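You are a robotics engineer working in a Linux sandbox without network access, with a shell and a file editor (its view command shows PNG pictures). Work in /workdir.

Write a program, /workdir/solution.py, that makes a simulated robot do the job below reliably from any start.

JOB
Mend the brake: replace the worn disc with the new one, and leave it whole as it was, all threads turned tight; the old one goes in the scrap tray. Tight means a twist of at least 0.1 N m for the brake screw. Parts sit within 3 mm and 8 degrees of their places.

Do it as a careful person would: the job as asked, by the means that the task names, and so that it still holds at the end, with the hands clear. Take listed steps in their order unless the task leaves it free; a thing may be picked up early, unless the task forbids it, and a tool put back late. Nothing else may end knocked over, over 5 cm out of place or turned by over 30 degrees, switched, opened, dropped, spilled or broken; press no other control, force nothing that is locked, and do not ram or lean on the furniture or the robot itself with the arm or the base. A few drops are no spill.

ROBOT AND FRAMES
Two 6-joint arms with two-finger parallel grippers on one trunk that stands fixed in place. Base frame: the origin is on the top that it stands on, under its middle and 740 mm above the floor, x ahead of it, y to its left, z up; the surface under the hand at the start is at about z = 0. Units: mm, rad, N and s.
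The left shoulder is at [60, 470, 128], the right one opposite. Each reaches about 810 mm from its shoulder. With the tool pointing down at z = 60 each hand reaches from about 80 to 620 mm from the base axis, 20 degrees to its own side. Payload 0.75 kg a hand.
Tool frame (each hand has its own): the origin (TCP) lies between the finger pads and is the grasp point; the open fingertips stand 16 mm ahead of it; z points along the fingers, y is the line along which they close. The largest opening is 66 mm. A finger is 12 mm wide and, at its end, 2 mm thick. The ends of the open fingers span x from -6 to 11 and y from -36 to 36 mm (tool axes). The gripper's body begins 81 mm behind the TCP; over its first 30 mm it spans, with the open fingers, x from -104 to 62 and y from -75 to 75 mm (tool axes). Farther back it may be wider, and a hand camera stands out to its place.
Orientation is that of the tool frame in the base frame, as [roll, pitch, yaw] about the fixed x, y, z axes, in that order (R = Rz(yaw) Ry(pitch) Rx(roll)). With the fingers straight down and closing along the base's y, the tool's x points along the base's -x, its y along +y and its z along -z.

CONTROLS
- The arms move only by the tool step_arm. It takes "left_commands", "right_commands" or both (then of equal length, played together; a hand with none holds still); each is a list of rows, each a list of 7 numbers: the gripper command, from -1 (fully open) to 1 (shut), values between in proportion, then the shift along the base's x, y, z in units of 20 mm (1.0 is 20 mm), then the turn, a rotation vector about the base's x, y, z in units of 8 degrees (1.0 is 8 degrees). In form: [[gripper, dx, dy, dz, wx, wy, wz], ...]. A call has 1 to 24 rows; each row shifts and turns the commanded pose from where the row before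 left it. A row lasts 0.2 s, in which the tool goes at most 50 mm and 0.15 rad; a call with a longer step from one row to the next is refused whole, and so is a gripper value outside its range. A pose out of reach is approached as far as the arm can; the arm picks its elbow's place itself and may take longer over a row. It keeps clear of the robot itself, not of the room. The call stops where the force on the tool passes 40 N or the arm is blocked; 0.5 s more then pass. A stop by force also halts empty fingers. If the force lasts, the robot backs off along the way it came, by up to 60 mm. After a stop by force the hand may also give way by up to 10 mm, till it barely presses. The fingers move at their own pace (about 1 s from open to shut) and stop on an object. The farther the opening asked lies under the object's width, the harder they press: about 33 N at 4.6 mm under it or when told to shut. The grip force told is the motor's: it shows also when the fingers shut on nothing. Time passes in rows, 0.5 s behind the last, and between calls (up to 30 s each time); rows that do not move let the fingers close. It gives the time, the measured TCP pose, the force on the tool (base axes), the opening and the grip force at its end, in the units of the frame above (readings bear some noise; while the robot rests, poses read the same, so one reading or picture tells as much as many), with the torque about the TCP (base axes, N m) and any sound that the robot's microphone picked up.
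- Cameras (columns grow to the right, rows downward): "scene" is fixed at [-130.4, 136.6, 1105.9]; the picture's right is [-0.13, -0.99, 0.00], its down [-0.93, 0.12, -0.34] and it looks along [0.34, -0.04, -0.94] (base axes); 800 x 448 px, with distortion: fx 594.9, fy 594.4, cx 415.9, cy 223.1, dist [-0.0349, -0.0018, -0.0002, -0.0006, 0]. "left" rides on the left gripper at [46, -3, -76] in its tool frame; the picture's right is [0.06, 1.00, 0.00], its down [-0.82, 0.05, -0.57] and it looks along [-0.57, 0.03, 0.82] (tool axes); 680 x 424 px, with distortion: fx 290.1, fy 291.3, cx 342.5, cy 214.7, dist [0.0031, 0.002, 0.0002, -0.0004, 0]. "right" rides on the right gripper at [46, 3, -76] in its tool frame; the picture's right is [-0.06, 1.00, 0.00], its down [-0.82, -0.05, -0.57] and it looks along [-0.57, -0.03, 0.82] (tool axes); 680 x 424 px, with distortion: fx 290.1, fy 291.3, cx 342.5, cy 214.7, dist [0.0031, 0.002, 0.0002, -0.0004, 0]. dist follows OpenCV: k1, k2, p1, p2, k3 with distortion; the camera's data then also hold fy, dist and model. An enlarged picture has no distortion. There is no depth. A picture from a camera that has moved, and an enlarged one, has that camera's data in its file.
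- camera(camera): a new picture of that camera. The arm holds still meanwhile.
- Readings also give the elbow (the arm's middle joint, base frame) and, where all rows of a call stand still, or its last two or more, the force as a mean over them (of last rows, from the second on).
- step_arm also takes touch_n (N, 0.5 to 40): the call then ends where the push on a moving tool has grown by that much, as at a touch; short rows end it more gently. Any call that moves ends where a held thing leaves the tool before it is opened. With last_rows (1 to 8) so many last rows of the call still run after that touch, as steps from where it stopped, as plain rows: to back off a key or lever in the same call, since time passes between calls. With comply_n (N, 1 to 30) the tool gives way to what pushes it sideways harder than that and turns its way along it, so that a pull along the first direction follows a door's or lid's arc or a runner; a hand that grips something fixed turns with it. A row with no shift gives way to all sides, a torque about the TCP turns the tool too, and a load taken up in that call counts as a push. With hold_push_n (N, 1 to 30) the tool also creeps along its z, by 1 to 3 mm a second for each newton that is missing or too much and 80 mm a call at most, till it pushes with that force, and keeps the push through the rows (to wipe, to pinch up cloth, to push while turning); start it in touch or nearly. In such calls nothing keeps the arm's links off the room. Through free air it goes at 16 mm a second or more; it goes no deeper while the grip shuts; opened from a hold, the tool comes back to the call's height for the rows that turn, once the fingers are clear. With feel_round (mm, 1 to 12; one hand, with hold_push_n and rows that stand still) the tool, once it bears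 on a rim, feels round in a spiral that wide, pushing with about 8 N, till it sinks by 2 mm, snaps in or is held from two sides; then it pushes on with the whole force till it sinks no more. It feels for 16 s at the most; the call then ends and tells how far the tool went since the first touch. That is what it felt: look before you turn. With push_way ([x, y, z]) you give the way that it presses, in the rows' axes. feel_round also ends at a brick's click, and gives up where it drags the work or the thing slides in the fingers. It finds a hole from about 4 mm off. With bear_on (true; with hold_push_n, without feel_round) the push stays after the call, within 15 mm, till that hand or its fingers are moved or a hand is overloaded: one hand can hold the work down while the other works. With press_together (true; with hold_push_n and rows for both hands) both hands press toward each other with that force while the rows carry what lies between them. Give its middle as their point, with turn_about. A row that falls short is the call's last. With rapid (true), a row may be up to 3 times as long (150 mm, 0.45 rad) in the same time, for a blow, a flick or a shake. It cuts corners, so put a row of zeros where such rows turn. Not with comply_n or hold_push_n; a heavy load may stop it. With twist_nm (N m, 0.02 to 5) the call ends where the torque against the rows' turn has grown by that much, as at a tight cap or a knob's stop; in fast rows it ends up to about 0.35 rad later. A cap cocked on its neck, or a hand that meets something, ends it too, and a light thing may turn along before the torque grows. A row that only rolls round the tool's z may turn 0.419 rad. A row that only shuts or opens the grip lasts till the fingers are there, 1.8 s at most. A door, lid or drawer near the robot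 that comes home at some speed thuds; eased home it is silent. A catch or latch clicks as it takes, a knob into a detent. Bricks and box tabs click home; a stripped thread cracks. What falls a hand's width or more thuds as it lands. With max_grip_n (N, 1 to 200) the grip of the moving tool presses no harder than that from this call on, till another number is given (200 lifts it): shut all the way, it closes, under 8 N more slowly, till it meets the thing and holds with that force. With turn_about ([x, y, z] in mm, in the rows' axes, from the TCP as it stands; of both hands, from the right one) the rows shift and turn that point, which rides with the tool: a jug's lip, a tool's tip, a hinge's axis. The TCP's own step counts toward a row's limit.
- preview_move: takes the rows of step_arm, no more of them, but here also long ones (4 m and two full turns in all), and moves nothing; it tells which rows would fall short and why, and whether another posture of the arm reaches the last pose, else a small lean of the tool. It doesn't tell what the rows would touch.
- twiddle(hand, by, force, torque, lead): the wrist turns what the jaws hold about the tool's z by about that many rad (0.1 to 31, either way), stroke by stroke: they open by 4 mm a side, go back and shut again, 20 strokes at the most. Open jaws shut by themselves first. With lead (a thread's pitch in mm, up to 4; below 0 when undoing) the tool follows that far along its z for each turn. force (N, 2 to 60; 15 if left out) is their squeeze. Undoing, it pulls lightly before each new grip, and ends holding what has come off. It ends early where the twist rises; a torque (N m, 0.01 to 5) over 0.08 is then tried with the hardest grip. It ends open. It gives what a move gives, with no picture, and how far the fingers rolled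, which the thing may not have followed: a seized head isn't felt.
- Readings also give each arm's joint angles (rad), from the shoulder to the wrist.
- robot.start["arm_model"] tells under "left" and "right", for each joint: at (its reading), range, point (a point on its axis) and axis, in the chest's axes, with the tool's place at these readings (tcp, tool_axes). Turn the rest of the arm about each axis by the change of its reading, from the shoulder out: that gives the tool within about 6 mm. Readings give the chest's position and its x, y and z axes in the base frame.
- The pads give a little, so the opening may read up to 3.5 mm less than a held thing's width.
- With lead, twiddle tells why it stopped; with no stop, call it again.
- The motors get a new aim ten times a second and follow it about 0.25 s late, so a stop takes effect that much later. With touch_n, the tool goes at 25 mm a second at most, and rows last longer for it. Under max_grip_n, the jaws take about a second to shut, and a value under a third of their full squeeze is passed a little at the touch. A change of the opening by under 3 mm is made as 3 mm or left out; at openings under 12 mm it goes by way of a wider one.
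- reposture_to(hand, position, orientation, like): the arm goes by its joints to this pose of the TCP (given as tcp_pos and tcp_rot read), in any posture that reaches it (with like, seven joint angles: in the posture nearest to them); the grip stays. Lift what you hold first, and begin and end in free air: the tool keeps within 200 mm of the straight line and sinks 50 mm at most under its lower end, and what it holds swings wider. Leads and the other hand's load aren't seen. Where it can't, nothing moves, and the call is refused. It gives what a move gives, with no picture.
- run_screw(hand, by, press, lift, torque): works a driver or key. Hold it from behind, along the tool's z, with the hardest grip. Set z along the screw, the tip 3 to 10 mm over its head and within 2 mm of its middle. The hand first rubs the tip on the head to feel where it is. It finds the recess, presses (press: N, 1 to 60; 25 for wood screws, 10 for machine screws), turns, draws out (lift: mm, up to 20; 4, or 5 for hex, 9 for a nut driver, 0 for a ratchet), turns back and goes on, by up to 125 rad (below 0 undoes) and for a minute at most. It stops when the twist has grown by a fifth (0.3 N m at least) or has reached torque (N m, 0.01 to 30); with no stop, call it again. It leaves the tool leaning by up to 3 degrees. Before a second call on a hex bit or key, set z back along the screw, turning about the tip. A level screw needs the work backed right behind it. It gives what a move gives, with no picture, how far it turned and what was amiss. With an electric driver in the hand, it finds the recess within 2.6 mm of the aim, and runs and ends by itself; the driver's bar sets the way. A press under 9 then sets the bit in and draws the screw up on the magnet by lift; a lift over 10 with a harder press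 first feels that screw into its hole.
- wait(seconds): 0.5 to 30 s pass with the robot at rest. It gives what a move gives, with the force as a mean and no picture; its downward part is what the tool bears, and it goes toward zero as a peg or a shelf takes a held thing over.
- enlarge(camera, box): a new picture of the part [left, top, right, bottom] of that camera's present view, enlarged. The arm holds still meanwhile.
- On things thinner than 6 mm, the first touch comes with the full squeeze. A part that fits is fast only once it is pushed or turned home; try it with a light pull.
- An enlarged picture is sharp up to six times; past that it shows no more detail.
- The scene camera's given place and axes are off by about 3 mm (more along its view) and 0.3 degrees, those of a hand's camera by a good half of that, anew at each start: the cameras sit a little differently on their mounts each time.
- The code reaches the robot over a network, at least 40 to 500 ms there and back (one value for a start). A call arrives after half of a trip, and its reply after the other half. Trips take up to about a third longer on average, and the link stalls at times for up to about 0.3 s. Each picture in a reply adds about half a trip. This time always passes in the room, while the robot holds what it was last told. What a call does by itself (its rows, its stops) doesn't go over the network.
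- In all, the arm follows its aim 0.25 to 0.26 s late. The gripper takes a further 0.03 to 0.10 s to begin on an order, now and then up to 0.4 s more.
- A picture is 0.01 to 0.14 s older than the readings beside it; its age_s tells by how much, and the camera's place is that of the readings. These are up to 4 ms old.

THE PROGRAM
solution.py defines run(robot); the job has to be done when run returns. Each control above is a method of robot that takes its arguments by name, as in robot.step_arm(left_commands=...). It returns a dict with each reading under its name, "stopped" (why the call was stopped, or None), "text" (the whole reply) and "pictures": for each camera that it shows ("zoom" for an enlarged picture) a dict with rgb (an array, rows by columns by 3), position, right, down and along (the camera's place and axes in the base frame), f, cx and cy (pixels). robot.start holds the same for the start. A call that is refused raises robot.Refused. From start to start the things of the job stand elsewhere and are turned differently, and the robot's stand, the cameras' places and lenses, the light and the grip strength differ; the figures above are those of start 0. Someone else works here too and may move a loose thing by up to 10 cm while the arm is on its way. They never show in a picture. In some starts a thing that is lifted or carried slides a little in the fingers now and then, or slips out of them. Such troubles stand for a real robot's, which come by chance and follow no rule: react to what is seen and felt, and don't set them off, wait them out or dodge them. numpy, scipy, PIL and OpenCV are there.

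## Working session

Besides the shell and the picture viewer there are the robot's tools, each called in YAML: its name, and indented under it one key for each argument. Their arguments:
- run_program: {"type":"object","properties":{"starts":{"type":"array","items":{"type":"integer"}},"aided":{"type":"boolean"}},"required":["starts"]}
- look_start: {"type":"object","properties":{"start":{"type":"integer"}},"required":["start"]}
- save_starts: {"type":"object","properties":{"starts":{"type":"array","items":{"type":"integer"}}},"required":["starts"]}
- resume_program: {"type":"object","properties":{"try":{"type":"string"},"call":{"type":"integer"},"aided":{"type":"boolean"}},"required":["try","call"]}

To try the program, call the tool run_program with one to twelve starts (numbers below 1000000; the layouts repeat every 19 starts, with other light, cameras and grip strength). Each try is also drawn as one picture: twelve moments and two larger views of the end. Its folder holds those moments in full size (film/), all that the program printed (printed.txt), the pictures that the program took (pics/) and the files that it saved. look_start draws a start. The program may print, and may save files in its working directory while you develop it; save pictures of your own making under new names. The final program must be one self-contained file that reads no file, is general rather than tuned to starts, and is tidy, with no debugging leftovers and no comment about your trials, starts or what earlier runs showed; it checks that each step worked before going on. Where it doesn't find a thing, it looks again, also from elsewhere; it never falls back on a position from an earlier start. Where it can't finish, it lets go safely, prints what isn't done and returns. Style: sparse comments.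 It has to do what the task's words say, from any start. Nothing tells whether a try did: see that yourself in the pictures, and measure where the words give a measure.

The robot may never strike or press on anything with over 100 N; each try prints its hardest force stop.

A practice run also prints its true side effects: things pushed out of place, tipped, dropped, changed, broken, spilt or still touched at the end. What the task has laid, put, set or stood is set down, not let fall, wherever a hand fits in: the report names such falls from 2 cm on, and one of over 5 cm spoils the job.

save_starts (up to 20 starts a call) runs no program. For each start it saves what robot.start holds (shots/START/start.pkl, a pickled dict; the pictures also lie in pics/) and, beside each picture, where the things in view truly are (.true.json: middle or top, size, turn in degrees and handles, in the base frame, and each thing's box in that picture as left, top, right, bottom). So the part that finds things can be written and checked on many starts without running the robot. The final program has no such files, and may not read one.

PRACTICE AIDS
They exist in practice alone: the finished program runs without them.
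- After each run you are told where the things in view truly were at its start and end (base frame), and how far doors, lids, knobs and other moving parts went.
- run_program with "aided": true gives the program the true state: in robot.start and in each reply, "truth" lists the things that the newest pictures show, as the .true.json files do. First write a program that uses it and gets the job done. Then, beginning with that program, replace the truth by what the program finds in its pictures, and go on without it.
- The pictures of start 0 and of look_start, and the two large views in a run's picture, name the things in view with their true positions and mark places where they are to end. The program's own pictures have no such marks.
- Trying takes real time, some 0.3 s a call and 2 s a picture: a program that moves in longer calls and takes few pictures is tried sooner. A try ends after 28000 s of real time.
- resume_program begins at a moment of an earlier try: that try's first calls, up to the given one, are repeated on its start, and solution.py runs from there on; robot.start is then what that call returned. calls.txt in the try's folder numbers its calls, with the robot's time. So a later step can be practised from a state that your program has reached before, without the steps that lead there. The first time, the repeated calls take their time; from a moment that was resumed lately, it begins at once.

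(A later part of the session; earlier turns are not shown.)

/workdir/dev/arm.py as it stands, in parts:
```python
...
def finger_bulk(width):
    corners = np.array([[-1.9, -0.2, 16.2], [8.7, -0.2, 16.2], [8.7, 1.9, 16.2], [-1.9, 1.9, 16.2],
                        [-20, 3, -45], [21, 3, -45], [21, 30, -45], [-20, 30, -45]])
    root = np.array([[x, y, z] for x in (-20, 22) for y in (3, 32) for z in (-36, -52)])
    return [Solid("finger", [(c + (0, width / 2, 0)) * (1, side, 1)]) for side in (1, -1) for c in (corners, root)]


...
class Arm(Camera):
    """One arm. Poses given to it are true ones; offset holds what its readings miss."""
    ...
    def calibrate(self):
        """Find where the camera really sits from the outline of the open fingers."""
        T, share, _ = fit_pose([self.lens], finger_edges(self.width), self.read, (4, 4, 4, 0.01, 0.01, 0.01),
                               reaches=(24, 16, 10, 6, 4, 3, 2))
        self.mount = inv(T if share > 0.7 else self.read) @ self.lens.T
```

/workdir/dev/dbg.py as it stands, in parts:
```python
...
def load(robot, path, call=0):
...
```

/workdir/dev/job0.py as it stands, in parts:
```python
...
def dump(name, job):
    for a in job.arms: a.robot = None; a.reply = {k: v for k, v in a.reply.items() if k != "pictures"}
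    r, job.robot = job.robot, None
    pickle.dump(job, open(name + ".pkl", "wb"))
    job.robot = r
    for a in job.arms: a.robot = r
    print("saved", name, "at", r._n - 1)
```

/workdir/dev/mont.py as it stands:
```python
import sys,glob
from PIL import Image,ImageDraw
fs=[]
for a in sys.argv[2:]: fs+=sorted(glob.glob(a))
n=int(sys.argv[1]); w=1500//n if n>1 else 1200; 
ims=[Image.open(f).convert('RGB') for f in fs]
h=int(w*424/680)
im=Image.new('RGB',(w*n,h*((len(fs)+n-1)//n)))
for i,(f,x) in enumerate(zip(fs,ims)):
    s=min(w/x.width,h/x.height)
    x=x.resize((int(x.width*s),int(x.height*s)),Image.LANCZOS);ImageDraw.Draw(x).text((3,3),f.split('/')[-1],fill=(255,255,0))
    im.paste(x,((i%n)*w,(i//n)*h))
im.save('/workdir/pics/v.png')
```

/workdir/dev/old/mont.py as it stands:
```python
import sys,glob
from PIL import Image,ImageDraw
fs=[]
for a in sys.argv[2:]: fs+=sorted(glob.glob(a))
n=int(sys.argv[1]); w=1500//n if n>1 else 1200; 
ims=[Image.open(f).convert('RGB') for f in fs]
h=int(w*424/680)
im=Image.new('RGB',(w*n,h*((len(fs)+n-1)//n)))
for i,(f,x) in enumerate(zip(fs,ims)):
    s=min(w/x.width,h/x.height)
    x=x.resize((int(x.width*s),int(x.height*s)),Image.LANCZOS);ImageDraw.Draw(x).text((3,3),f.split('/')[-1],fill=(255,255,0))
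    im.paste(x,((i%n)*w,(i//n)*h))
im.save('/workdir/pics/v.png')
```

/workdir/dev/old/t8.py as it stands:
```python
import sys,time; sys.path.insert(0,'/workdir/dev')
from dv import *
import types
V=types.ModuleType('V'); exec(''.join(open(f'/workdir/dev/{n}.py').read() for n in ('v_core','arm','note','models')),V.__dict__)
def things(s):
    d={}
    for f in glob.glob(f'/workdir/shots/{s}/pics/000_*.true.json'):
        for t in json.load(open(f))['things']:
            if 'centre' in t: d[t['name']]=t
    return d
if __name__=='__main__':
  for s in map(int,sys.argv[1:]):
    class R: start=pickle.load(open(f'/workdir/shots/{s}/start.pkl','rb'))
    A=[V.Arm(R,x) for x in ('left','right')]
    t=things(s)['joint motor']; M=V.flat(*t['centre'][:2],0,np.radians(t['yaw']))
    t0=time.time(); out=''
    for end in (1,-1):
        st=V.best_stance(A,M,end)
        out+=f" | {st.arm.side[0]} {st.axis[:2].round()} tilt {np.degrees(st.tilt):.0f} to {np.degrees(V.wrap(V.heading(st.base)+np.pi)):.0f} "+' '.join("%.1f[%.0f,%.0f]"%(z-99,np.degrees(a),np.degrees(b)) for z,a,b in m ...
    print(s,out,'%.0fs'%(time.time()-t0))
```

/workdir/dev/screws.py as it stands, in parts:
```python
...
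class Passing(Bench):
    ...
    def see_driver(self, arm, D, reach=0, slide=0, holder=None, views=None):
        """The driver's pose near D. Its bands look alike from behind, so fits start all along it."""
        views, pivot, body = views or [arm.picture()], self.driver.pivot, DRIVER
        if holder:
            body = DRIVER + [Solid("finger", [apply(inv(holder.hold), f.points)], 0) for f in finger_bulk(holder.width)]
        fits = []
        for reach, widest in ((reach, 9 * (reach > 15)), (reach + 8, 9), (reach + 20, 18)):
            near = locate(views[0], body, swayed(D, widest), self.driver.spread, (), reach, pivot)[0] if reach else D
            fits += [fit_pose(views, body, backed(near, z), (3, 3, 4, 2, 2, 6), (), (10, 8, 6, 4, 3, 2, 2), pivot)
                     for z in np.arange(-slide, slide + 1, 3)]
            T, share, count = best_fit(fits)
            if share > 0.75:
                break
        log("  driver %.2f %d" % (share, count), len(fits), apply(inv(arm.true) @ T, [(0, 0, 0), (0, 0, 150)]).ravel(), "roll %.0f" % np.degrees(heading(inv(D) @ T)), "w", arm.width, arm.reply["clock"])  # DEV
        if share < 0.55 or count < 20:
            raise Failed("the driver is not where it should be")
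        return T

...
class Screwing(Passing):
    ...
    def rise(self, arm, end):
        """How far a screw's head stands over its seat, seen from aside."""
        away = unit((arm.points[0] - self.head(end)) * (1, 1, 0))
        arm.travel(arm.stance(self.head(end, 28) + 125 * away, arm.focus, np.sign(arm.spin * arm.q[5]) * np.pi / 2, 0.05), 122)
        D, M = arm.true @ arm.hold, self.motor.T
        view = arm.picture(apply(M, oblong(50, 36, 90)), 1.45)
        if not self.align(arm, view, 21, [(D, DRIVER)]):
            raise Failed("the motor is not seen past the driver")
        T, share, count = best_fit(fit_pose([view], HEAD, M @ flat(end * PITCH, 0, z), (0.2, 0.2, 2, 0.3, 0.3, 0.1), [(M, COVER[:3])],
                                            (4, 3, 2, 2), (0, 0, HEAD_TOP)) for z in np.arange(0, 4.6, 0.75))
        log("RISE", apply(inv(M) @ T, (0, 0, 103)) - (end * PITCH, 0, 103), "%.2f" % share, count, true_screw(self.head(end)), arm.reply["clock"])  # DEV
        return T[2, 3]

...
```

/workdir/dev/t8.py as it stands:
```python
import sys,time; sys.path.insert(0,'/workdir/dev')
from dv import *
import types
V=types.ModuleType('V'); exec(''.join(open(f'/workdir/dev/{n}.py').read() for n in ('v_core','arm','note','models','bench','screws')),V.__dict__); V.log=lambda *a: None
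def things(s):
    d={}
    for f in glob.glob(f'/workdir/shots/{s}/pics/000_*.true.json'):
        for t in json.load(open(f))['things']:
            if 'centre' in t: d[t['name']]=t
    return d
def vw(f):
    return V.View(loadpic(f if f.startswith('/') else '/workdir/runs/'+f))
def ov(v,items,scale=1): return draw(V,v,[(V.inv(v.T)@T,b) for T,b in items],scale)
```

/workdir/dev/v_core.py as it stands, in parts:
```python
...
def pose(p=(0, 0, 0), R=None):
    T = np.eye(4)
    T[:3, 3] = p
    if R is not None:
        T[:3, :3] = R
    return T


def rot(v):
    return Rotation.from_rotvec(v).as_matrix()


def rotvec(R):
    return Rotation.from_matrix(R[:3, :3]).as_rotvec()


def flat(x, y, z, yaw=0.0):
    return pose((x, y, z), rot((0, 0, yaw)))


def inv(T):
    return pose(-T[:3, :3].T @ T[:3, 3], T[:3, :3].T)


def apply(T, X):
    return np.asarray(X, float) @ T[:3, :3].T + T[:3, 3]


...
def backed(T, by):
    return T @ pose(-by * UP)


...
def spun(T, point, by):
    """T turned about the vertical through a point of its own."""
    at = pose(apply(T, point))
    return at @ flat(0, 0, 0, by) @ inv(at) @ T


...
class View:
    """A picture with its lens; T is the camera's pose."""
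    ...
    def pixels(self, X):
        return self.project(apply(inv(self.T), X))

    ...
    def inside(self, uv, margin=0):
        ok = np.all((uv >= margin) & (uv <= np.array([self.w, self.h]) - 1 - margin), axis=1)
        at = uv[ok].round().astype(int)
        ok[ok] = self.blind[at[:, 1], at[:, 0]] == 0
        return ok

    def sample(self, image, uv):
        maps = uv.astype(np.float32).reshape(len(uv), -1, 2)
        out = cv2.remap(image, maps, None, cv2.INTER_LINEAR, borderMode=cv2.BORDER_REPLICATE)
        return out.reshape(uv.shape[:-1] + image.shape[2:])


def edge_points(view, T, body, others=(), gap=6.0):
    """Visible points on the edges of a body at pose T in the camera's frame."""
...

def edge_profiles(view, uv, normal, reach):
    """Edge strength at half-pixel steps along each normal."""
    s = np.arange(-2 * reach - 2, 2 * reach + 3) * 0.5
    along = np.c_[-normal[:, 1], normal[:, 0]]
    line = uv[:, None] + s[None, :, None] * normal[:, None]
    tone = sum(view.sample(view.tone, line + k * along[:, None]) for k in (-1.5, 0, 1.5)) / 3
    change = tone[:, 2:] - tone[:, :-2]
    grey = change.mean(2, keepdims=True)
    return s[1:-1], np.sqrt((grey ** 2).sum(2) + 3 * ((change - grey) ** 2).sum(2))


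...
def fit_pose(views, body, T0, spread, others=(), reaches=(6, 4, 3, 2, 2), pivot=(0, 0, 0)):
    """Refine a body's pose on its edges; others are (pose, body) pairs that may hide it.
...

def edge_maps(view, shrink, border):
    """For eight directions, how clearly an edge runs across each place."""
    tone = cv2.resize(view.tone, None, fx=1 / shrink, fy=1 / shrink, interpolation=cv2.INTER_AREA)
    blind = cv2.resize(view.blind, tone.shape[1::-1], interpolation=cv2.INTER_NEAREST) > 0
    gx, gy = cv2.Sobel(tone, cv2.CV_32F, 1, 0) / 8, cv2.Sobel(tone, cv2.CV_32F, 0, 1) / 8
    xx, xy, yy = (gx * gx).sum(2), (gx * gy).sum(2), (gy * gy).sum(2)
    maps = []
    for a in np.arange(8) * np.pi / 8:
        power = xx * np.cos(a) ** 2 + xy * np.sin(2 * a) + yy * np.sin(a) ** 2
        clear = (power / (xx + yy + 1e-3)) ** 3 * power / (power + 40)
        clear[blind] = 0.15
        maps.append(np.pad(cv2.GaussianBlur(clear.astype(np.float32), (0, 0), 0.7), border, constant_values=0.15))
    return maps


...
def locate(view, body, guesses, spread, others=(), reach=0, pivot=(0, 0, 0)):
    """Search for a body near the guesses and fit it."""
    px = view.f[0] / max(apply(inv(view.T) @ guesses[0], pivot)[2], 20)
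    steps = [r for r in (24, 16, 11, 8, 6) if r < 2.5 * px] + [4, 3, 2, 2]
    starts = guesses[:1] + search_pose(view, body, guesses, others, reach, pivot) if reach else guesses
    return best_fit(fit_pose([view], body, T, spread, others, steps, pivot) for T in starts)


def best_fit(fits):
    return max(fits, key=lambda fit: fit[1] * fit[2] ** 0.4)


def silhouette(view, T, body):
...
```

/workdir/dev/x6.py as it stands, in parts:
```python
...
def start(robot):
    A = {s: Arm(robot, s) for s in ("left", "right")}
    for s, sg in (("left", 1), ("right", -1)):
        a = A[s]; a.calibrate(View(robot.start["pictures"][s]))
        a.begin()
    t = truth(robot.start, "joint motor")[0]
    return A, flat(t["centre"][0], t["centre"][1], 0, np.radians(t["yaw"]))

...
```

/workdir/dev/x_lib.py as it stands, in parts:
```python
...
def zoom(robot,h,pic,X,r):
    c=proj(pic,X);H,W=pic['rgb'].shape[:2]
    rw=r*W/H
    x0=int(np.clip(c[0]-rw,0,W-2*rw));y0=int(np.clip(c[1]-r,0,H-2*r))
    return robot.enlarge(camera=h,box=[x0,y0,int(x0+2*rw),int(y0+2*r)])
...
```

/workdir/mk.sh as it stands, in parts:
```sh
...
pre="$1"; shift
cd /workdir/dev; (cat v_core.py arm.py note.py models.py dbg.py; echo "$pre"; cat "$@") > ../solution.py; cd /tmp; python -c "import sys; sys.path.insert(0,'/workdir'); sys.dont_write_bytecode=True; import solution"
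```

```bash
cd /workdir; grep -A12 "103.9" runs/049_start9/log.txt | cut -c1-125; head -5 runs/049_start9/printed.txt | cut -c1-200; echo; sed -n '/^pick/,$p' runs/049_start15/log.txt | cut -c1-125; echo;  sed -n '/^pick/,$p' runs/049_start18/log.txt | cut -c1-125 | head -34; ls runs/049_start9/pics/*.png | sed 's/.*\///' | tr '\n' ' '; ls runs/049_start15/pics/*.png | sed 's/.*\///' | tail -4 | tr '\n' ' '
```

```text
  driver 0.97 154 3 [  2.81   0.26 129.98   0.2   -0.17 -20.  ] roll 0 w 22.5 103.9
  fit motor 0.64 166 [168.92 -18.25  84.  ] [-1.96 -4.52 -6.  ] [-0.37  0.06 -1.1 ]
  driver 0.95 103 1 [  4.94   0.4  130.84  -0.66  -0.19 -19.05] roll 0 w 22.5 105.8
  fit motor 0.45 161 [175.09  -8.91  93.75] [4.21 4.82 3.75] [-0.28  0.22  0.27]
  fit motor 0.57 206 [173.31  -4.61  80.5 ] [ 2.43  9.12 -9.5 ] [1.5  0.95 0.2 ]
hover tip [ 1.02  3.7  14.25] lean 2.0 112.0
TURNED tip [ 1.34  3.69 12.75] F [1.3 2.7 1.6] tw -0.10 q6 2.89 w 22.8 False 113.9
   up [ 2.33  3.64 13.21]
      truth ([192.0, 13.0, 96.0], -129.0, 0)
  driver 0.91 95 2 [ -4.8   -1.3  132.45   0.28   0.22 -17.45] roll -1 w 22.8 116.0
  fit motor 0.61 210 [170.22 -14.8   88.13] [-0.66 -1.07 -1.87] [ 0.16 -0.22 -0.14]
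hover tip [-0.46 -2.74 10.62] lean 1.2 122.5
TURNED tip [-0.29 -2.38 10.28] F [1.3 1.9 1.2] tw -0.02 q6 2.92 w 22.7 False 124.0
saved surveyed at 20 t 32.5
saved taken at 57 t 91.2
   settle unsettled [ -1.02  -3.7  -10.25] [-1.13  1.64 -0.08] bias [-1.49 19.07 22.3  -1.76  4.97 -0.96]
   !! 113.9 stopped in row 6 (right hand): the force on the tool passed its limit at 42 N (the readings are from after the stop); the commanded pose is now the measured one []
   settle unsettled [ 0.46  2.74 -6.62] [0.39 1.18 0.23] bias [ -1.19  54.49  10.89  -1.7  -12.55  -4.89]

pick right [  0. -30.] 32.5 6.408587988004848
  driver 0.83 92 1 [-116.4     5.13   74.71   33.52    4.78   69.82] roll 2 w 66.0 40.7
  driver 0.82 107 1 [-117.64    1.9    40.31   32.34    0.85   42.4 ] roll 2 w 31.9 43.3
  driver 0.87 116 1 [-116.14    0.21   10.66   33.83   -0.18   13.52] roll 1 w 25.5 48.5
  driver 0.79 108 1 [-115.05   -0.23   11.67   34.94    0.36   10.39] roll -1 w 25.5 56.8
  driver 0.45 23 21 [-28.18  -9.99 262.26 -10.17  -7.13 113.37] roll -8 w 49.9 66.1

pick left [0. 0.] 35.0 10.0
  driver 0.85 91 1 [-113.66    0.15   78.27   36.29   -0.1    74.45] roll 2 w 66.1 58.8
  driver 0.87 115 1 [-113.97    1.24   36.68   35.93    1.62   31.23] roll 6 w 35.0 61.3
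  driver 0.92 130 1 [-116.7    -0.08    6.48   33.27    0.26    9.59] roll 2 w 25.9 66.6
  driver 0.95 132 1 [-116.85   -0.34    8.05   33.14    0.31    9.7 ] roll 4 w 25.9 75.9
  driver 0.93 64 7 [ -4.95 -10.26 245.25  -4.02  -6.78  95.3 ] roll 7 w 50.0 85.2
  driver 0.86 71 7 [ -1.24  -6.02 218.7   -1.56  -4.75  68.71] roll 2 w 50.0 86.9
  driver 0.94 108 7 [ -1.96  -3.26 165.12  -1.99  -3.64  15.12] roll 4 w 42.0 89.6
  driver 0.94 117 7 [ -1.64   0.17 135.49  -1.82  -1.96 -14.5 ] roll -1 w 42.0 92.1
  driver 1.00 65 5 [  1.23  -0.15 129.46   0.67  -0.11 -20.54] roll -1 w 22.4 96.4
  driver 0.96 161 3 [  2.88   0.16 130.61  -0.1   -0.2  -19.36] roll 1 w 22.4 116.5
  fit motor 0.72 166 [109.96  35.62  79.41] [ -1.85  -1.91 -10.59] [-2.44  0.85 -0.64]
  driver 0.94 119 1 [  3.48   0.16 129.39   0.33  -0.11 -20.57] roll 1 w 22.4 118.2
  fit motor 0.58 176 [109.47  42.66  92.68] [-2.33  5.13  2.68] [-2.54 -1.64  0.06]
hover tip [ 6.77  0.95 12.87] lean 20.9 124.0
TURNED tip [ 7.8  -0.67 12.2 ] F [-1.9 -5.7 -3.6] tw -0.06 q6 2.89 w 22.4 False 125.8
   up [ 7.21 -0.1  12.11]
      truth ([113.0, 63.0, 96.0], -92.0, 0)
  driver 0.92 113 1 [  6.83  -0.52 128.7   -0.32   0.15 -21.13] roll 0 w 22.4 127.9
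  fit motor 0.71 215 [113.14  39.07  92.39] [1.33 1.54 2.39] [0.77 0.76 0.11]
hover tip [ 5.62  0.35 10.05] lean 19.3 133.6
TURNED tip [6.22 4.12 9.05] F [-0.6  0.6  0.5] tw -0.04 q6 2.91 w 22.4 False 135.3
   up [5.51 3.16 9.18]
      truth ([113.0, 63.0, 96.0], -92.0, 0)
  driver 0.92 113 1 [  6.93  -0.34 127.91  -0.68   0.1  -21.89] roll -0 w 22.4 137.4
  fit motor 0.68 210 [112.31  36.37  89.91] [ 0.5  -1.16 -0.09] [-0.12  0.86  0.05]
hover tip [5.61 1.35 8.88] lean 20.1 140.9
TURNED tip [5.61 1.5  9.04] F [-2.  -2.7 -4.2] tw 0.00 q6 2.89 w 22.8 False 142.3
   up [5.63 1.34 9.09]
      truth ([113.0, 63.0, 96.0], -92.0, 0)
  driver 0.89 112 1 [  7.81  -1.26 129.93  -2.07   0.46 -19.74] roll -2 w 22.8 144.3
  fit motor 0.69 215 [111.43  38.02  89.81] [-0.38  0.49 -0.19] [-0.06 -0.06 -0.03]
hover tip [4.36 1.37 7.16] lean 20.7 150.1
TURNED tip [4.31 1.25 7.08] F [-0.8 -2.3 -2. ] tw 0.03 q6 2.89 w 22.8 False 151.6
000_left.png 000_right.png 000_scene.png 003_scene.png 004_zoom.png 008_zoom.png 009_zoom.png 016_zoom.png 017_zoom.png 021_scene.png 022_zoom.png 023_zoom.png 024_zoom.png 028_left.png 030_left.png 036_left.png 041_left.png 046_right.png 050_right.png 053_right.png 057_right.png 069_right.png 075_zoom.png 076_right.png 078_zoom.png 090_zoom.png 101_zoom.png 113_zoom.png 121_zoom.png 128_zoom.png 031_right.png 037_right.png 042_right.png 047_left.png 
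```

```bash
cd /workdir; P=runs/049_start9/pics; python dev/mont.py 3 $P/075_zoom.png $P/078_zoom.png $P/090_zoom.png $P/076_right.png runs/049_start15/pics/047_left.png $(ls runs/049_start18/pics/*zoom.png | sed -n '12p')
```

```text
(no output)
```

View /workdir/pics/v.png

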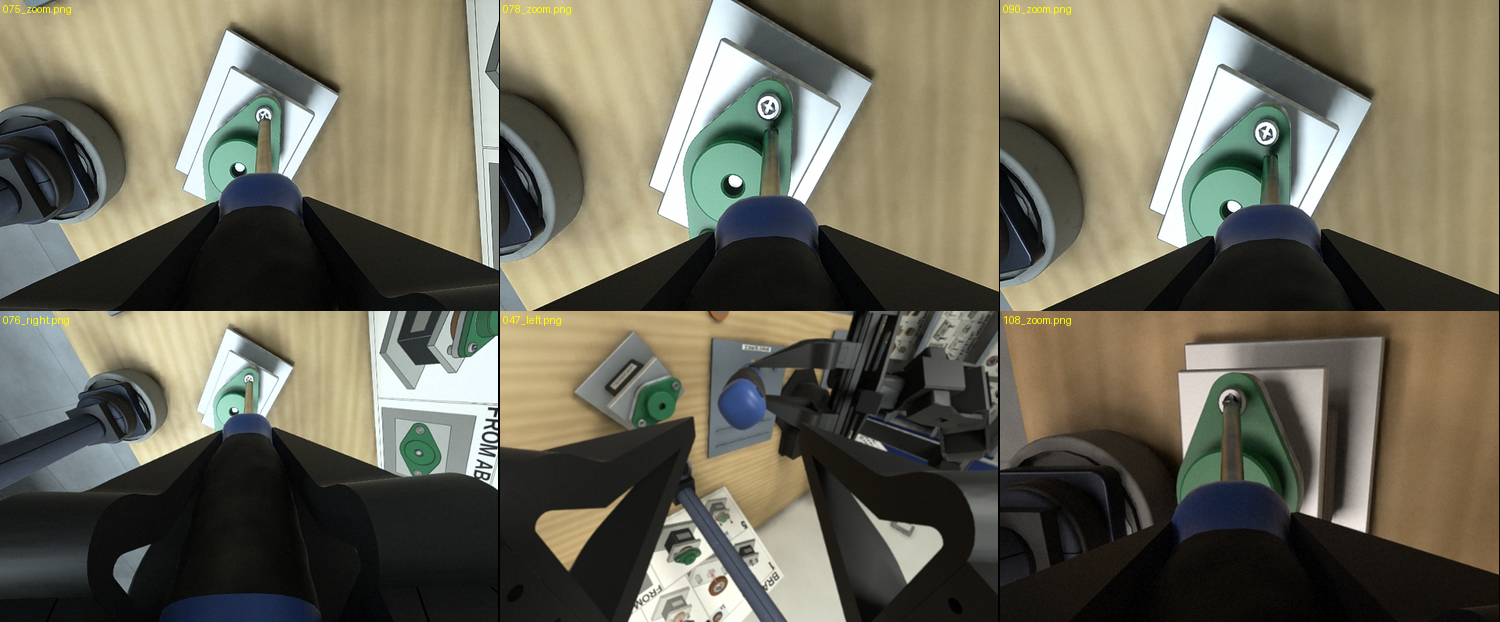

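```bash
cd /workdir/dev; cat > t27.py <<'E'
from t8 import *
import os
TRUE={9:(171,-14,-129),18:(112,29,-92),10:(130,51,68),15:(173,19,127)}
def cases():
    out=[]
    for run in ('045_start9','045_start10','045_start18','049_start9','049_start15','049_start18','048_start18'):
        s=int(run.split('start')[1]); x,y,a=TRUE[s]; M=V.flat(x,y,0,np.radians(a))
        class R: start=pickle.load(open(f'/workdir/shots/{s}/start.pkl','rb'))
        arms={k:V.Arm(R,k) for k in ('left','right')}
        n=0
        for f in sorted(glob.glob(f'/workdir/runs/{run}/pics/*zoom.png')):
            v=vw(f)
            if v.w!=680: continue
            uv=v.pixels(V.apply(M,[(0,0,90)]))
            if not v.inside(uv)[0] or np.linalg.norm(v.T[:3,3]-M[:3,3])>420: continue
            k=int(os.path.basename(f)[:3]); held=k>60 or run.startswith('048')
            side='right' if held else ('left' if k<12 else 'right')
            a=arms[side]; read=v.T@V.inv(V.inv(V.pose(R.start[side+'_tcp_pos'],V.Rotation.from_euler('xyz',R.start[side+'_tcp_rot']).as_matrix()))@a.lens.T)
            v.T=read@a.mount
            v.blind=cv2.dilate(V.silhouette(v,read,V.finger_bulk(22.5 if held else 66)),np.ones((7,7)))
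            oth=[]
            if held:
                D=read@V.pose((0,0,131),np.diag([1.,-1,-1])); D=V.best_fit(V.fit_pose([v],V.DRIVER,V.backed(D,z),(3,3,4,2,2,6),(),(10,8,6,4,3,2,2),(0,0,150)) for z in (-3,0,3))[0]; oth=[(D,V.DRIVER)]
                n+=1
                if n>7: continue
            out.append((run[1:3]+run[9:]+'/'+os.path.basename(f)[:3],v,M,oth))
    return out
if __name__=='__main__':
    C=cases(); pickle.dump([(n,v.__dict__,M,[o[0] for o in oth]) for n,v,M,oth in C],open('/tmp/cases.pkl','wb'))
    rng=np.random.default_rng(0); piv=np.array([0,0,90.]); sp=(8,8,8,3,3,4)
    best={}
    for name,v,M,oth in C:
        t=time.time(); T,s,c=V.locate(v,V.WHOLE,[V.spun(M,piv,a) for a in np.radians([0,-4,4,-8,8])],sp,oth,40,piv); dt=time.time()-t
        B=(T,s,c)
        for k in range(14):
            P=B[0]@V.pose(piv)@V.pose(rng.normal(size=3)*(1.5,1.5,6),V.rot(np.radians(rng.normal(size=3)*(3,3,1))))@V.pose(-piv)
            B=V.best_fit([B,V.locate(v,V.WHOLE,[P],sp,oth,6,piv)])
        best[name]=B[0]
        print(name,'%.2f %d %.1fs'%(s,c,dt),'best %.2f %d'%B[1:],V.apply(V.inv(M)@B[0],piv)-piv,np.degrees(V.rotvec(V.inv(M)@B[0])),'diff',V.apply(V.inv(B[0])@T,piv)-piv)
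    pickle.dump(best,open('/tmp/best.pkl','wb'))
E
time python t27.py
```

```text
459/008 0.72 257 0.3s best 0.93 325 [-11.86  -0.56  -0.31] [-1.56  1.72  0.39] diff [-1.31 -0.32  1.91]
459/009 0.88 536 0.4s best 0.88 536 [-12.05  -0.48   0.15] [-1.18  1.55  0.41] diff [-0.  0. -0.]
459/016 0.59 193 0.3s best 0.85 284 [-2.   18.8  -5.64] [4.1  0.18 6.31] diff [ 0.48 -0.07  0.84]
459/017 0.62 356 0.4s best 0.84 487 [-1.93 18.76 -5.22] [ 4.13 -0.4   6.37] diff [-0.38  0.25 -3.94]
4510/008 0.82 270 0.3s best 0.85 280 [9.27 7.09 1.84] [ 3.31 -0.51  1.7 ] diff [ 0.07 -0.05  0.04]
4510/009 0.89 511 0.4s best 0.93 538 [9.26 6.9  1.82] [ 3.3  -1.    1.81] diff [-0.13  0.04 -0.03]
4510/016 0.58 167 0.3s best 0.85 250 [ -4.37 -11.26  -8.05] [-2.89  0.9   2.39] diff [ 0.18  0.53 -1.11]
4510/017 0.65 333 0.4s best 0.87 456 [ -4.34 -11.33  -7.72] [-2.84  0.89  2.36] diff [-0.8  -0.44  1.02]
4518/008 0.76 239 0.3s best 0.76 239 [ 6.68 -1.88 -7.  ] [-0.2  -0.8   0.41] diff [-0. -0.  0.]
4518/009 0.74 368 0.3s best 0.74 368 [ 6.83 -1.78 -7.03] [-0.31 -0.8   0.4 ] diff [-0. -0.  0.]
4518/016 0.85 255 0.3s best 0.85 255 [-2.89  5.41 -6.18] [2.74 0.11 0.18] diff [ 0. -0.  0.]
4518/017 0.73 371 0.3s best 0.85 427 [-2.87  5.31 -5.64] [ 2.7  -0.08  0.17] diff [-0.   -0.14 -0.15]
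4518/021 0.92 443 0.3s best 0.92 443 [-2.08  5.04 -5.42] [ 2.73 -0.01  0.36] diff [ 0. -0.  0.]
4518/022 0.92 726 0.4s best 0.93 729 [-2.17  5.07 -5.62] [ 2.76 -0.04  0.35] diff [-0.01  0.   -0.02]
4518/094 0.79 179 0.3s best 0.91 201 [-4.16  5.06 -6.77] [ 2.75 -0.84 -0.05] diff [0.2  1.49 6.19]
4518/098 0.77 223 0.3s best 0.92 265 [-3.77  5.15 -3.22] [ 2.43 -0.87  0.12] diff [-0.08  0.8   2.77]
4518/107 0.77 243 0.3s best 0.81 253 [-3.36  5.02 -4.29] [ 3.91 -0.84  0.05] diff [0.07 1.14 3.74]
4518/118 0.65 220 0.3s best 0.81 271 [-3.8   4.85 -3.89] [2.5  0.05 0.19] diff [-0.22  2.11  6.78]
4518/125 0.73 222 0.3s best 0.79 248 [-3.96  5.37 -2.73] [ 3.84 -0.76  0.08] diff [0.1  1.78 4.38]
4518/130 0.69 212 0.3s best 0.78 247 [-4.11  3.55 -7.98] [ 4.86 -0.77  0.17] diff [-0.02  1.46  0.57]
4518/138 0.71 175 0.2s best 0.81 203 [-4.65  5.65 -3.86] [ 3.94 -0.68 -0.13] diff [0.12 1.48 4.11]
499/008 0.86 301 0.3s best 0.91 316 [-12.27  -0.37  -0.27] [-1.45  1.48  0.46] diff [-0.14  0.    0.26]
499/009 0.89 543 0.4s best 0.90 545 [-12.43  -0.31   0.08] [-1.13  1.56  0.49] diff [-0. -0.  0.]
499/016 0.61 201 0.2s best 0.77 249 [-2.34 18.9  -5.69] [ 6.32 -0.04  6.21] diff [ 0.75 -0.04  1.14]
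499/017 0.55 317 0.4s best 0.85 482 [-2.   18.83 -5.04] [ 4.47 -0.34  6.49] diff [1.37 0.   2.47]
499/075 0.58 149 0.3s best 0.80 212 [ 0.94 23.19 -8.47] [3.71 0.41 5.49] diff [ 0.19 -0.09  0.14]
499/078 0.56 212 0.4s best 0.80 304 [ 1.14 20.4  -9.16] [4.53 0.48 5.97] diff [-0.26  0.89  0.12]
499/090 0.60 216 0.4s best 0.81 291 [ 0.6  21.31 -7.75] [ 4.74 -1.48  6.06] diff [0.05 1.14 2.51]
499/101 0.55 195 0.3s best 0.77 272 [-0.3  22.14 -7.26] [ 4.07 -1.93  5.97] diff [ -0.47  -0.68 -10.76]
499/113 0.58 192 0.3s best 0.81 254 [ 2.25 22.44 -8.76] [3.83 0.47 5.88] diff [-3.19  0.07 -0.38]
499/121 0.59 142 0.3s best 0.93 211 [ 1.9  23.68 -8.49] [4.54 1.75 5.83] diff [-2.08  0.98 -6.12]
499/128 0.85 218 0.3s best 0.85 218 [-1.72 21.81 -5.8 ] [4.77 0.02 6.36] diff [0. 0. 0.]
4915/008 0.82 280 0.2s best 0.82 280 [-0.98 -5.51 -3.8 ] [-1.72  0.55 -2.23] diff [-0. -0.  0.]
4915/009 0.76 425 0.3s best 0.76 426 [-0.94 -5.6  -3.15] [-1.65  0.41 -1.92] diff [-0.    0.   -0.01]
4915/016 0.79 272 0.3s best 0.87 301 [11.54  5.02  4.53] [ 1.31 -3.81 -1.15] diff [ 0.21 -0.04  0.23]
4915/017 0.88 498 0.3s best 0.89 501 [11.47  5.01  4.88] [ 1.27 -3.2  -1.15] diff [-0.04  0.01  0.12]
4918/008 0.80 260 0.3s best 0.80 260 [ 6.46 -2.01 -6.21] [-0.28 -0.88  0.34] diff [-0. -0.  0.]
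4918/009 0.61 310 0.3s best 0.79 391 [ 6.73 -3.13 -7.02] [ 0.43 -0.74  0.46] diff [-0.57  1.27  2.35]
4918/016 0.80 239 0.2s best 0.85 255 [-3.01  5.62 -5.9 ] [2.72 0.14 0.18] diff [-0.03  0.    0.02]
4918/017 0.73 374 0.3s best 0.81 415 [-3.1   5.61 -5.29] [2.7  0.01 0.14] diff [ 0.12 -0.    0.03]
4918/082 0.79 185 0.3s best 0.90 208 [-4.48  4.35 -6.91] [ 2.79 -0.86 -0.18] diff [-0.05  1.23  5.43]
4918/086 0.79 253 0.3s best 0.91 288 [-3.36  4.97 -2.82] [ 2.48 -0.8   0.23] diff [-0.08  0.65  2.21]
4918/097 0.78 249 0.3s best 0.92 290 [-3.45  4.83 -3.25] [ 2.39 -0.94  0.28] diff [0.12 0.8  2.73]
4918/108 0.79 252 0.3s best 0.91 287 [-3.65  4.66 -2.89] [ 2.42 -0.87  0.23] diff [-0.13  0.86  2.85]
4918/116 0.80 254 0.3s best 0.91 287 [-3.64  4.58 -3.36] [ 2.36 -0.98  0.23] diff [0.   0.84 2.9 ]
4918/127 0.79 254 0.3s best 0.91 292 [-3.4   4.8  -2.99] [ 2.33 -0.88  0.29] diff [-0.09  0.96  3.03]
4918/138 0.65 363 0.4s best 0.70 398 [-2.71  5.05 -4.28] [3.33 0.93 1.5 ] diff [-1.67  0.22 -1.55]
4818/130 0.77 251 0.3s best 0.91 298 [-3.75  5.15 -3.09] [ 2.52 -0.81  0.09] diff [-0.1   0.64  2.25]
4818/139 0.92 480 0.4s best 0.92 481 [-3.52  6.34 -4.05] [ 2.52 -0.23  0.09] diff [ 0. -0.  0.]
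4818/142 0.78 404 0.4s best 0.93 480 [-3.98  7.03 -4.03] [ 2.55 -0.2   0.13] diff [ 0.06 -0.09  0.12]
4818/156 0.76 211 0.3s best 0.80 215 [-3.72  5.02 -2.86] [ 2.44 -0.89  0.14] diff [-0.06  0.07  0.24]
4818/159 0.75 388 0.4s best 0.93 478 [-3.96  7.01 -3.76] [ 2.56 -0.18  0.07] diff [-0.05 -0.03 -0.3 ]
4818/169 0.74 213 0.3s best 0.82 208 [-3.58  4.59 -3.52] [ 3.82 -0.82  0.05] diff [-0.18  0.41  1.92]
4818/172 0.93 484 0.4s best 0.93 486 [-4.02  7.22 -3.88] [ 2.53 -0.16  0.03] diff [0. 0. 0.]
real	1m34.858s
user	1m36.555s
sys	0m0.744s
```

```bash
cd /workdir/dev; cp v_core.py old/v_core_5.py; python - <<'E'
s=open('v_core.py').read()
old=s[s.index("def edge_profiles"):s.index("def edge_maps")]
new='''def edge_peaks(view, uv, normal, reach, keep=5):
    """The clearest edges within reach along each normal: their offsets and how clear they are."""
    s = np.arange(-2 * reach - 2, 2 * reach + 3) * 0.5
    along = np.c_[-normal[:, 1], normal[:, 0]]
    line = uv[:, None] + s[None, :, None] * normal[:, None]
    tone = sum(view.sample(view.tone, line + k * along[:, None]) for k in (-1.5, 0, 1.5)) / 3
    change = tone[:, 2:] - tone[:, :-2]
    grey = change.mean(2, keepdims=True)
    g = np.sqrt((grey ** 2).sum(2) + 3 * ((change - grey) ** 2).sum(2))
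    a, b, c = g[:, :-2], g[:, 1:-1], g[:, 2:]
    offset = s[2:-2] + 0.25 * (a - c) / np.minimum(a - 2 * b + c, -1e-6)
    clear = ((b >= a) & (b > c) & (b > 1.8)) * b / (b + 6)
    order = np.argsort(-clear, axis=1)[:, :keep]
    return np.take_along_axis(offset, order, 1), np.take_along_axis(clear, order, 1)


def consensus(J, offset, clear, width, hold, back, reach, draws):
    """The small motion that lays the most points on edges. Random picks of edges give the starts."""
    rng, rows = np.random.default_rng(0), np.arange(len(J))
    places = np.arange(-4 * reach - 8, 4 * reach + 9) / 4
    closeness = clear[:, None] / (1 + ((places[:, None] - offset[:, None]) / width[:, None, None]) ** 2) ** 2
    merit, nearest = closeness.max(2), np.take_along_axis(offset, closeness.argmax(2), 1)

    def solve(J, w, r):
        weighted = np.swapaxes(J * w[..., None], -1, -2)
        return np.linalg.solve(weighted @ J + np.diag(hold), weighted @ r[..., None] + (hold * back)[:, None])[..., 0]

    def best(D, keep):
        at = np.clip((D @ J.T - places[0]) * 4 + 0.5, 0, len(places) - 1).astype(int)
        order = np.argsort(0.5 * ((D - back) ** 2 @ hold) - merit[rows, at].sum(1))[:keep]
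        return D[order], at[order]

    point, peak = np.unravel_index(rng.choice(clear.size, (draws, 8), p=(clear / clear.sum()).ravel()), clear.shape)
    D = np.vstack([np.zeros(6), solve(J[point], 1 / width[point] ** 2, offset[point, peak])])
    for keep in (80, 40, 20, 10, 5, 2):
        D, at = best(D, keep)
        D = solve(J, merit[rows, at] / width ** 2, nearest[rows, at])
    D, at = best(D, 1)
    matched = (np.abs(J @ D[0] - nearest[rows, at[0]]) < width) & (merit[rows, at[0]] > 0)
    return D[0], matched


def fit_pose(views, body, T0, spread, others=(), reaches=(8, 4, 2), pivot=(0, 0, 0)):
    """Refine a body's pose on its edges; others are (pose, body) pairs that may hide it.

    spread: how far (mm, degrees; the body's axes) the pose may lie from T0.
    Gives the pose, the share of edge points that match, and their count.
    """
    T, pivot = T0.copy(), np.array(pivot, float)
    hold = 1 / np.r_[spread[:3], np.radians(spread[3:])] ** 2
    for reach in reaches:
        rows = []
        for view in views:
            into = inv(view.T)
            Tc = into @ T
            X, uv, normal, _ = edge_points(view, Tc, body, [(into @ To, b) for To, b in others])
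            if len(X):
                P = apply(Tc, X)
                nf = normal * view.f / P[:, 2:]
                g = np.c_[nf, -(nf * P[:, :2]).sum(1) / P[:, 2]] @ Tc[:3, :3]
                rows.append((np.c_[g, np.cross(X - pivot, g)], *edge_peaks(view, uv, normal, reach),
                             np.maximum(1.0, 0.3 * view.f[0] / P[:, 2])))
        if not any(row[2].any() for row in rows):
            return T, 0.0, 0
        E = inv(T) @ T0
        d, matched = consensus(*map(np.concatenate, zip(*rows)), hold, np.r_[apply(E, pivot) - pivot, rotvec(E)], reach, 150 * (reach - 2))
        R = rot(d[3:])
        T = T @ pose(d[:3] + pivot - R @ pivot, R)
    return T, matched.mean(), int(matched.sum())


'''
s=s.replace(old,new)
s=s.replace("steps = [r for r in (24, 16, 11, 8, 6) if r < 2.5 * px] + [4, 3, 2, 2]","steps = [int(np.clip(4 * px, 7, 24)), int(np.clip(2 * px, 4, 10)), 4, 2]")
open('v_core.py','w').write(s)
for f in ('arm.py','screws.py'):
    s=open(f).read()
    s=s.replace("reaches=(24, 16, 10, 6, 4, 3, 2)","reaches=(24, 8, 2)").replace("(10, 8, 6, 4, 3, 2, 2)","(12, 6, 3, 2)").replace("(4, 3, 2, 2)","(6, 3, 2)")
    open(f,'w').write(s)
E
cat > t28.py <<'E'
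from t8 import *
best=pickle.load(open('/tmp/best.pkl','rb')); piv=np.array([0,0,90.]); sp=(8,8,8,3,3,4)
out=[];t0=time.time()
for name,d,M,oth in pickle.load(open('/tmp/cases.pkl','rb')):
    v=V.View.__new__(V.View); v.__dict__=d; oth=[(o,V.DRIVER) for o in oth]
    T,s,c=V.locate(v,V.WHOLE,[V.spun(M,piv,a) for a in np.radians([0,-4,4,-8,8])],sp,oth,40,piv)
    B=V.fit_pose([v],V.WHOLE,best[name],sp,oth,(2,),piv)
    out.append((s,B[1]))
    e=V.apply(V.inv(B[0])@T,piv)-piv
    if s<B[1]-0.03 or np.abs(e).max()>1.5 or s<0.8: print(name,'%.2f %d'%(s,c),'old best %.2f'%B[1],V.apply(V.inv(M)@T,piv)-piv,np.degrees(V.rotvec(V.inv(M)@T)),'diff',e)
print(np.mean(out,0),np.min(out,0),(time.time()-t0)/len(out))
E
python t28.py
```

```text
4518/009 0.75 370 old best 0.75 [ 6.86 -1.77 -7.27] [-0.28 -0.8   0.45] diff [ 0.    0.   -0.13]
4518/130 0.90 281 old best 0.79 [-3.77  5.05 -2.86] [ 2.4  -0.83  0.25] diff [0.42 1.92 4.95]
499/078 0.85 330 old best 0.80 [-0.49 20.43 -5.07] [ 4.64 -0.5   6.08] diff [-1.6   0.51  3.99]
499/121 0.92 215 old best 0.94 [-0.11 23.45 -7.74] [ 4.74 -0.61  5.92] diff [-2.16  0.07  1.05]
499/128 0.82 212 old best 0.85 [-0.85 21.83 -9.73] [5.14 0.77 6.24] diff [ 0.85 -0.39 -3.85]
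4915/009 0.77 432 old best 0.77 [-0.95 -5.63 -3.07] [-1.65  0.43 -1.94] diff [ 0.   -0.01  0.03]
4918/138 0.73 409 old best 0.74 [-4.39  5.14 -5.8 ] [ 3.12 -0.12  1.54] diff [-1.57  0.06 -1.4 ]
4818/156 0.86 212 old best 0.89 [-3.74  4.48 -6.45] [ 3.03 -0.77  0.08] diff [-0.15 -0.69 -3.72]
4818/169 0.88 224 old best 0.81 [-3.72  4.06 -6.79] [ 3.03 -0.81  0.06] diff [-0.12 -0.62 -2.86]
[0.88 0.87] [0.73 0.74] 0.3784925142923991
```

```bash
cd /workdir; cut -c1-210 runs/049_start18/printed.txt | head -30
```

```text
saved surveyed at 27 t 52.8
saved taken at 63 t 105.3
   settle unsettled [-6.77 -0.95 -8.87] [-1.91 -0.52  0.69] bias [38.61 22.38 15.48 -1.11  4.2   3.26]
   !! 125.8 stopped in row 6 (right hand): the force on the tool passed its limit at 40 N (the readings are from after the stop); the commanded pose is now the measured one []
   settle unsettled [-5.62 -0.35 -6.05] [-0.84 -0.5   0.69] bias [69.49 55.44 20.18 -7.81  1.5  -1.19]
   !! 135.3 stopped in row 6 (right hand): the force on the tool passed its limit at 40 N (the readings are from after the stop); the commanded pose is now the measured one []
   !! 140.9 stopped in row 1 (right hand): the force on the tool passed its limit at 40 N (the readings are from after the stop); the commanded pose is now the measured one []
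   !! 142.3 stopped in row 4 (right hand): the force on the tool passed its limit at 41 N (the readings are from after the stop); the commanded pose is now the measured one []
   settle unsettled [-4.36 -1.37 -3.16] [-1.79 -0.86  0.85] bias [92.56 64.98 37.86 -7.09 10.96 -2.17]
   !! 151.6 stopped in row 5 (right hand): the force on the tool passed its limit at 41 N (the readings are from after the stop); the commanded pose is now the measured one []
   !! 156.9 stopped in row 1 (right hand): the force on the tool passed its limit at 40 N (the readings are from after the stop); the commanded pose is now the measured one []
   !! 158.8 stopped in row 6 (right hand): the force on the tool passed its limit at 44 N (the readings are from after the stop); the commanded pose is now the measured one []
   settle unsettled [ 1.53  4.24 12.81] [ 1.74 -1.11  0.44] bias [98.18 11.54  2.16 -0.88  2.38  2.45]
   !! 184.1 None ["right hand out of reach, approached as far as the arm can: row 17 (row 17: the arm would meet the robot's body; short by 1.0 mm and 0.401 rad)"]
   !! 189.2 None ["right hand out of reach, approached as far as the arm can: row 1 (row 1: the arm would meet the robot's body; short by 1.0 mm and 0.262 rad)"]
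   !! 192.1 None ["right hand out of reach, approached as far as the arm can: row 1 (row 1: the arm would meet the robot's body; short by 4.0 mm and 0.017 rad)"]
   !! 193.9 None ["right hand out of reach, approached as far as the arm can: row 6 (row 6: the arm would meet the robot's body; short by 0.0 mm and 0.087 rad)"]
   !! 195.0 None ["right hand out of reach, approached as far as the arm can: row 2 (row 2: the arm would meet the robot's body; short by 19.0 mm and 0.052 rad)"]
   !! 196.9 None ["right hand out of reach, approached as far as the arm can: row 1 (row 1: the arm would meet the robot's body; short by 1.0 mm and 0.349 rad)"]
   !! 198.5 None ["right hand out of reach, approached as far as the arm can: row 1 (row 1: the arm would meet the robot's body; short by 36.0 mm and 0.14 rad)"]
   !! 199.6 None ["right hand out of reach, approached as far as the arm can: row 2 (row 2: the arm would meet the robot's body; short by 7.0 mm and 0.017 rad)"]
   !! 201.6 None ["right hand out of reach, approached as far as the arm can: row 1 (row 1: the arm would meet the robot's body; short by 0.0 mm and 0.209 rad)"]
   !! 203.2 None ["right hand out of reach, approached as far as the arm can: row 1 (row 1: the arm would meet the robot's body; short by 30.0 mm and 0.105 rad)"]
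   !! 204.4 None ["right hand out of reach, approached as far as the arm can: row 2 (row 2: the arm would meet the robot's body; short by 4.0 mm and 0.0 rad)"]
   !! 208.7 None ["right hand out of reach, approached as far as the arm can: row 1 (row 1: the arm would meet the robot's body; short by 0.0 mm and 0.244 rad)"]
   !! 210.3 None ["right hand out of reach, approached as far as the arm can: row 1 (row 1: the arm would meet the robot's body; short by 29.0 mm and 0.105 rad)"]
   !! 212.6 None ["right hand out of reach, approached as far as the arm can: row 7 (row 7: the arm would meet the robot's body; short by 1.0 mm and 0.07 rad)"]
   !! 213.4 None ["right hand out of reach, approached as far as the arm can: row 1 (row 1: the arm would meet the robot's body; short by 32.0 mm and 0.087 rad)"]
   !! 214.3 None ["right hand out of reach, approached as far as the arm can: row 1 (row 1: the arm would meet the robot's body; short by 19.0 mm and 0.07 rad)"]
   !! 216.4 None ["right hand out of reach, approached as far as the arm can: row 1 (row 1: the arm would meet the robot's body; short by 1.0 mm and 0.332 rad)"]
```

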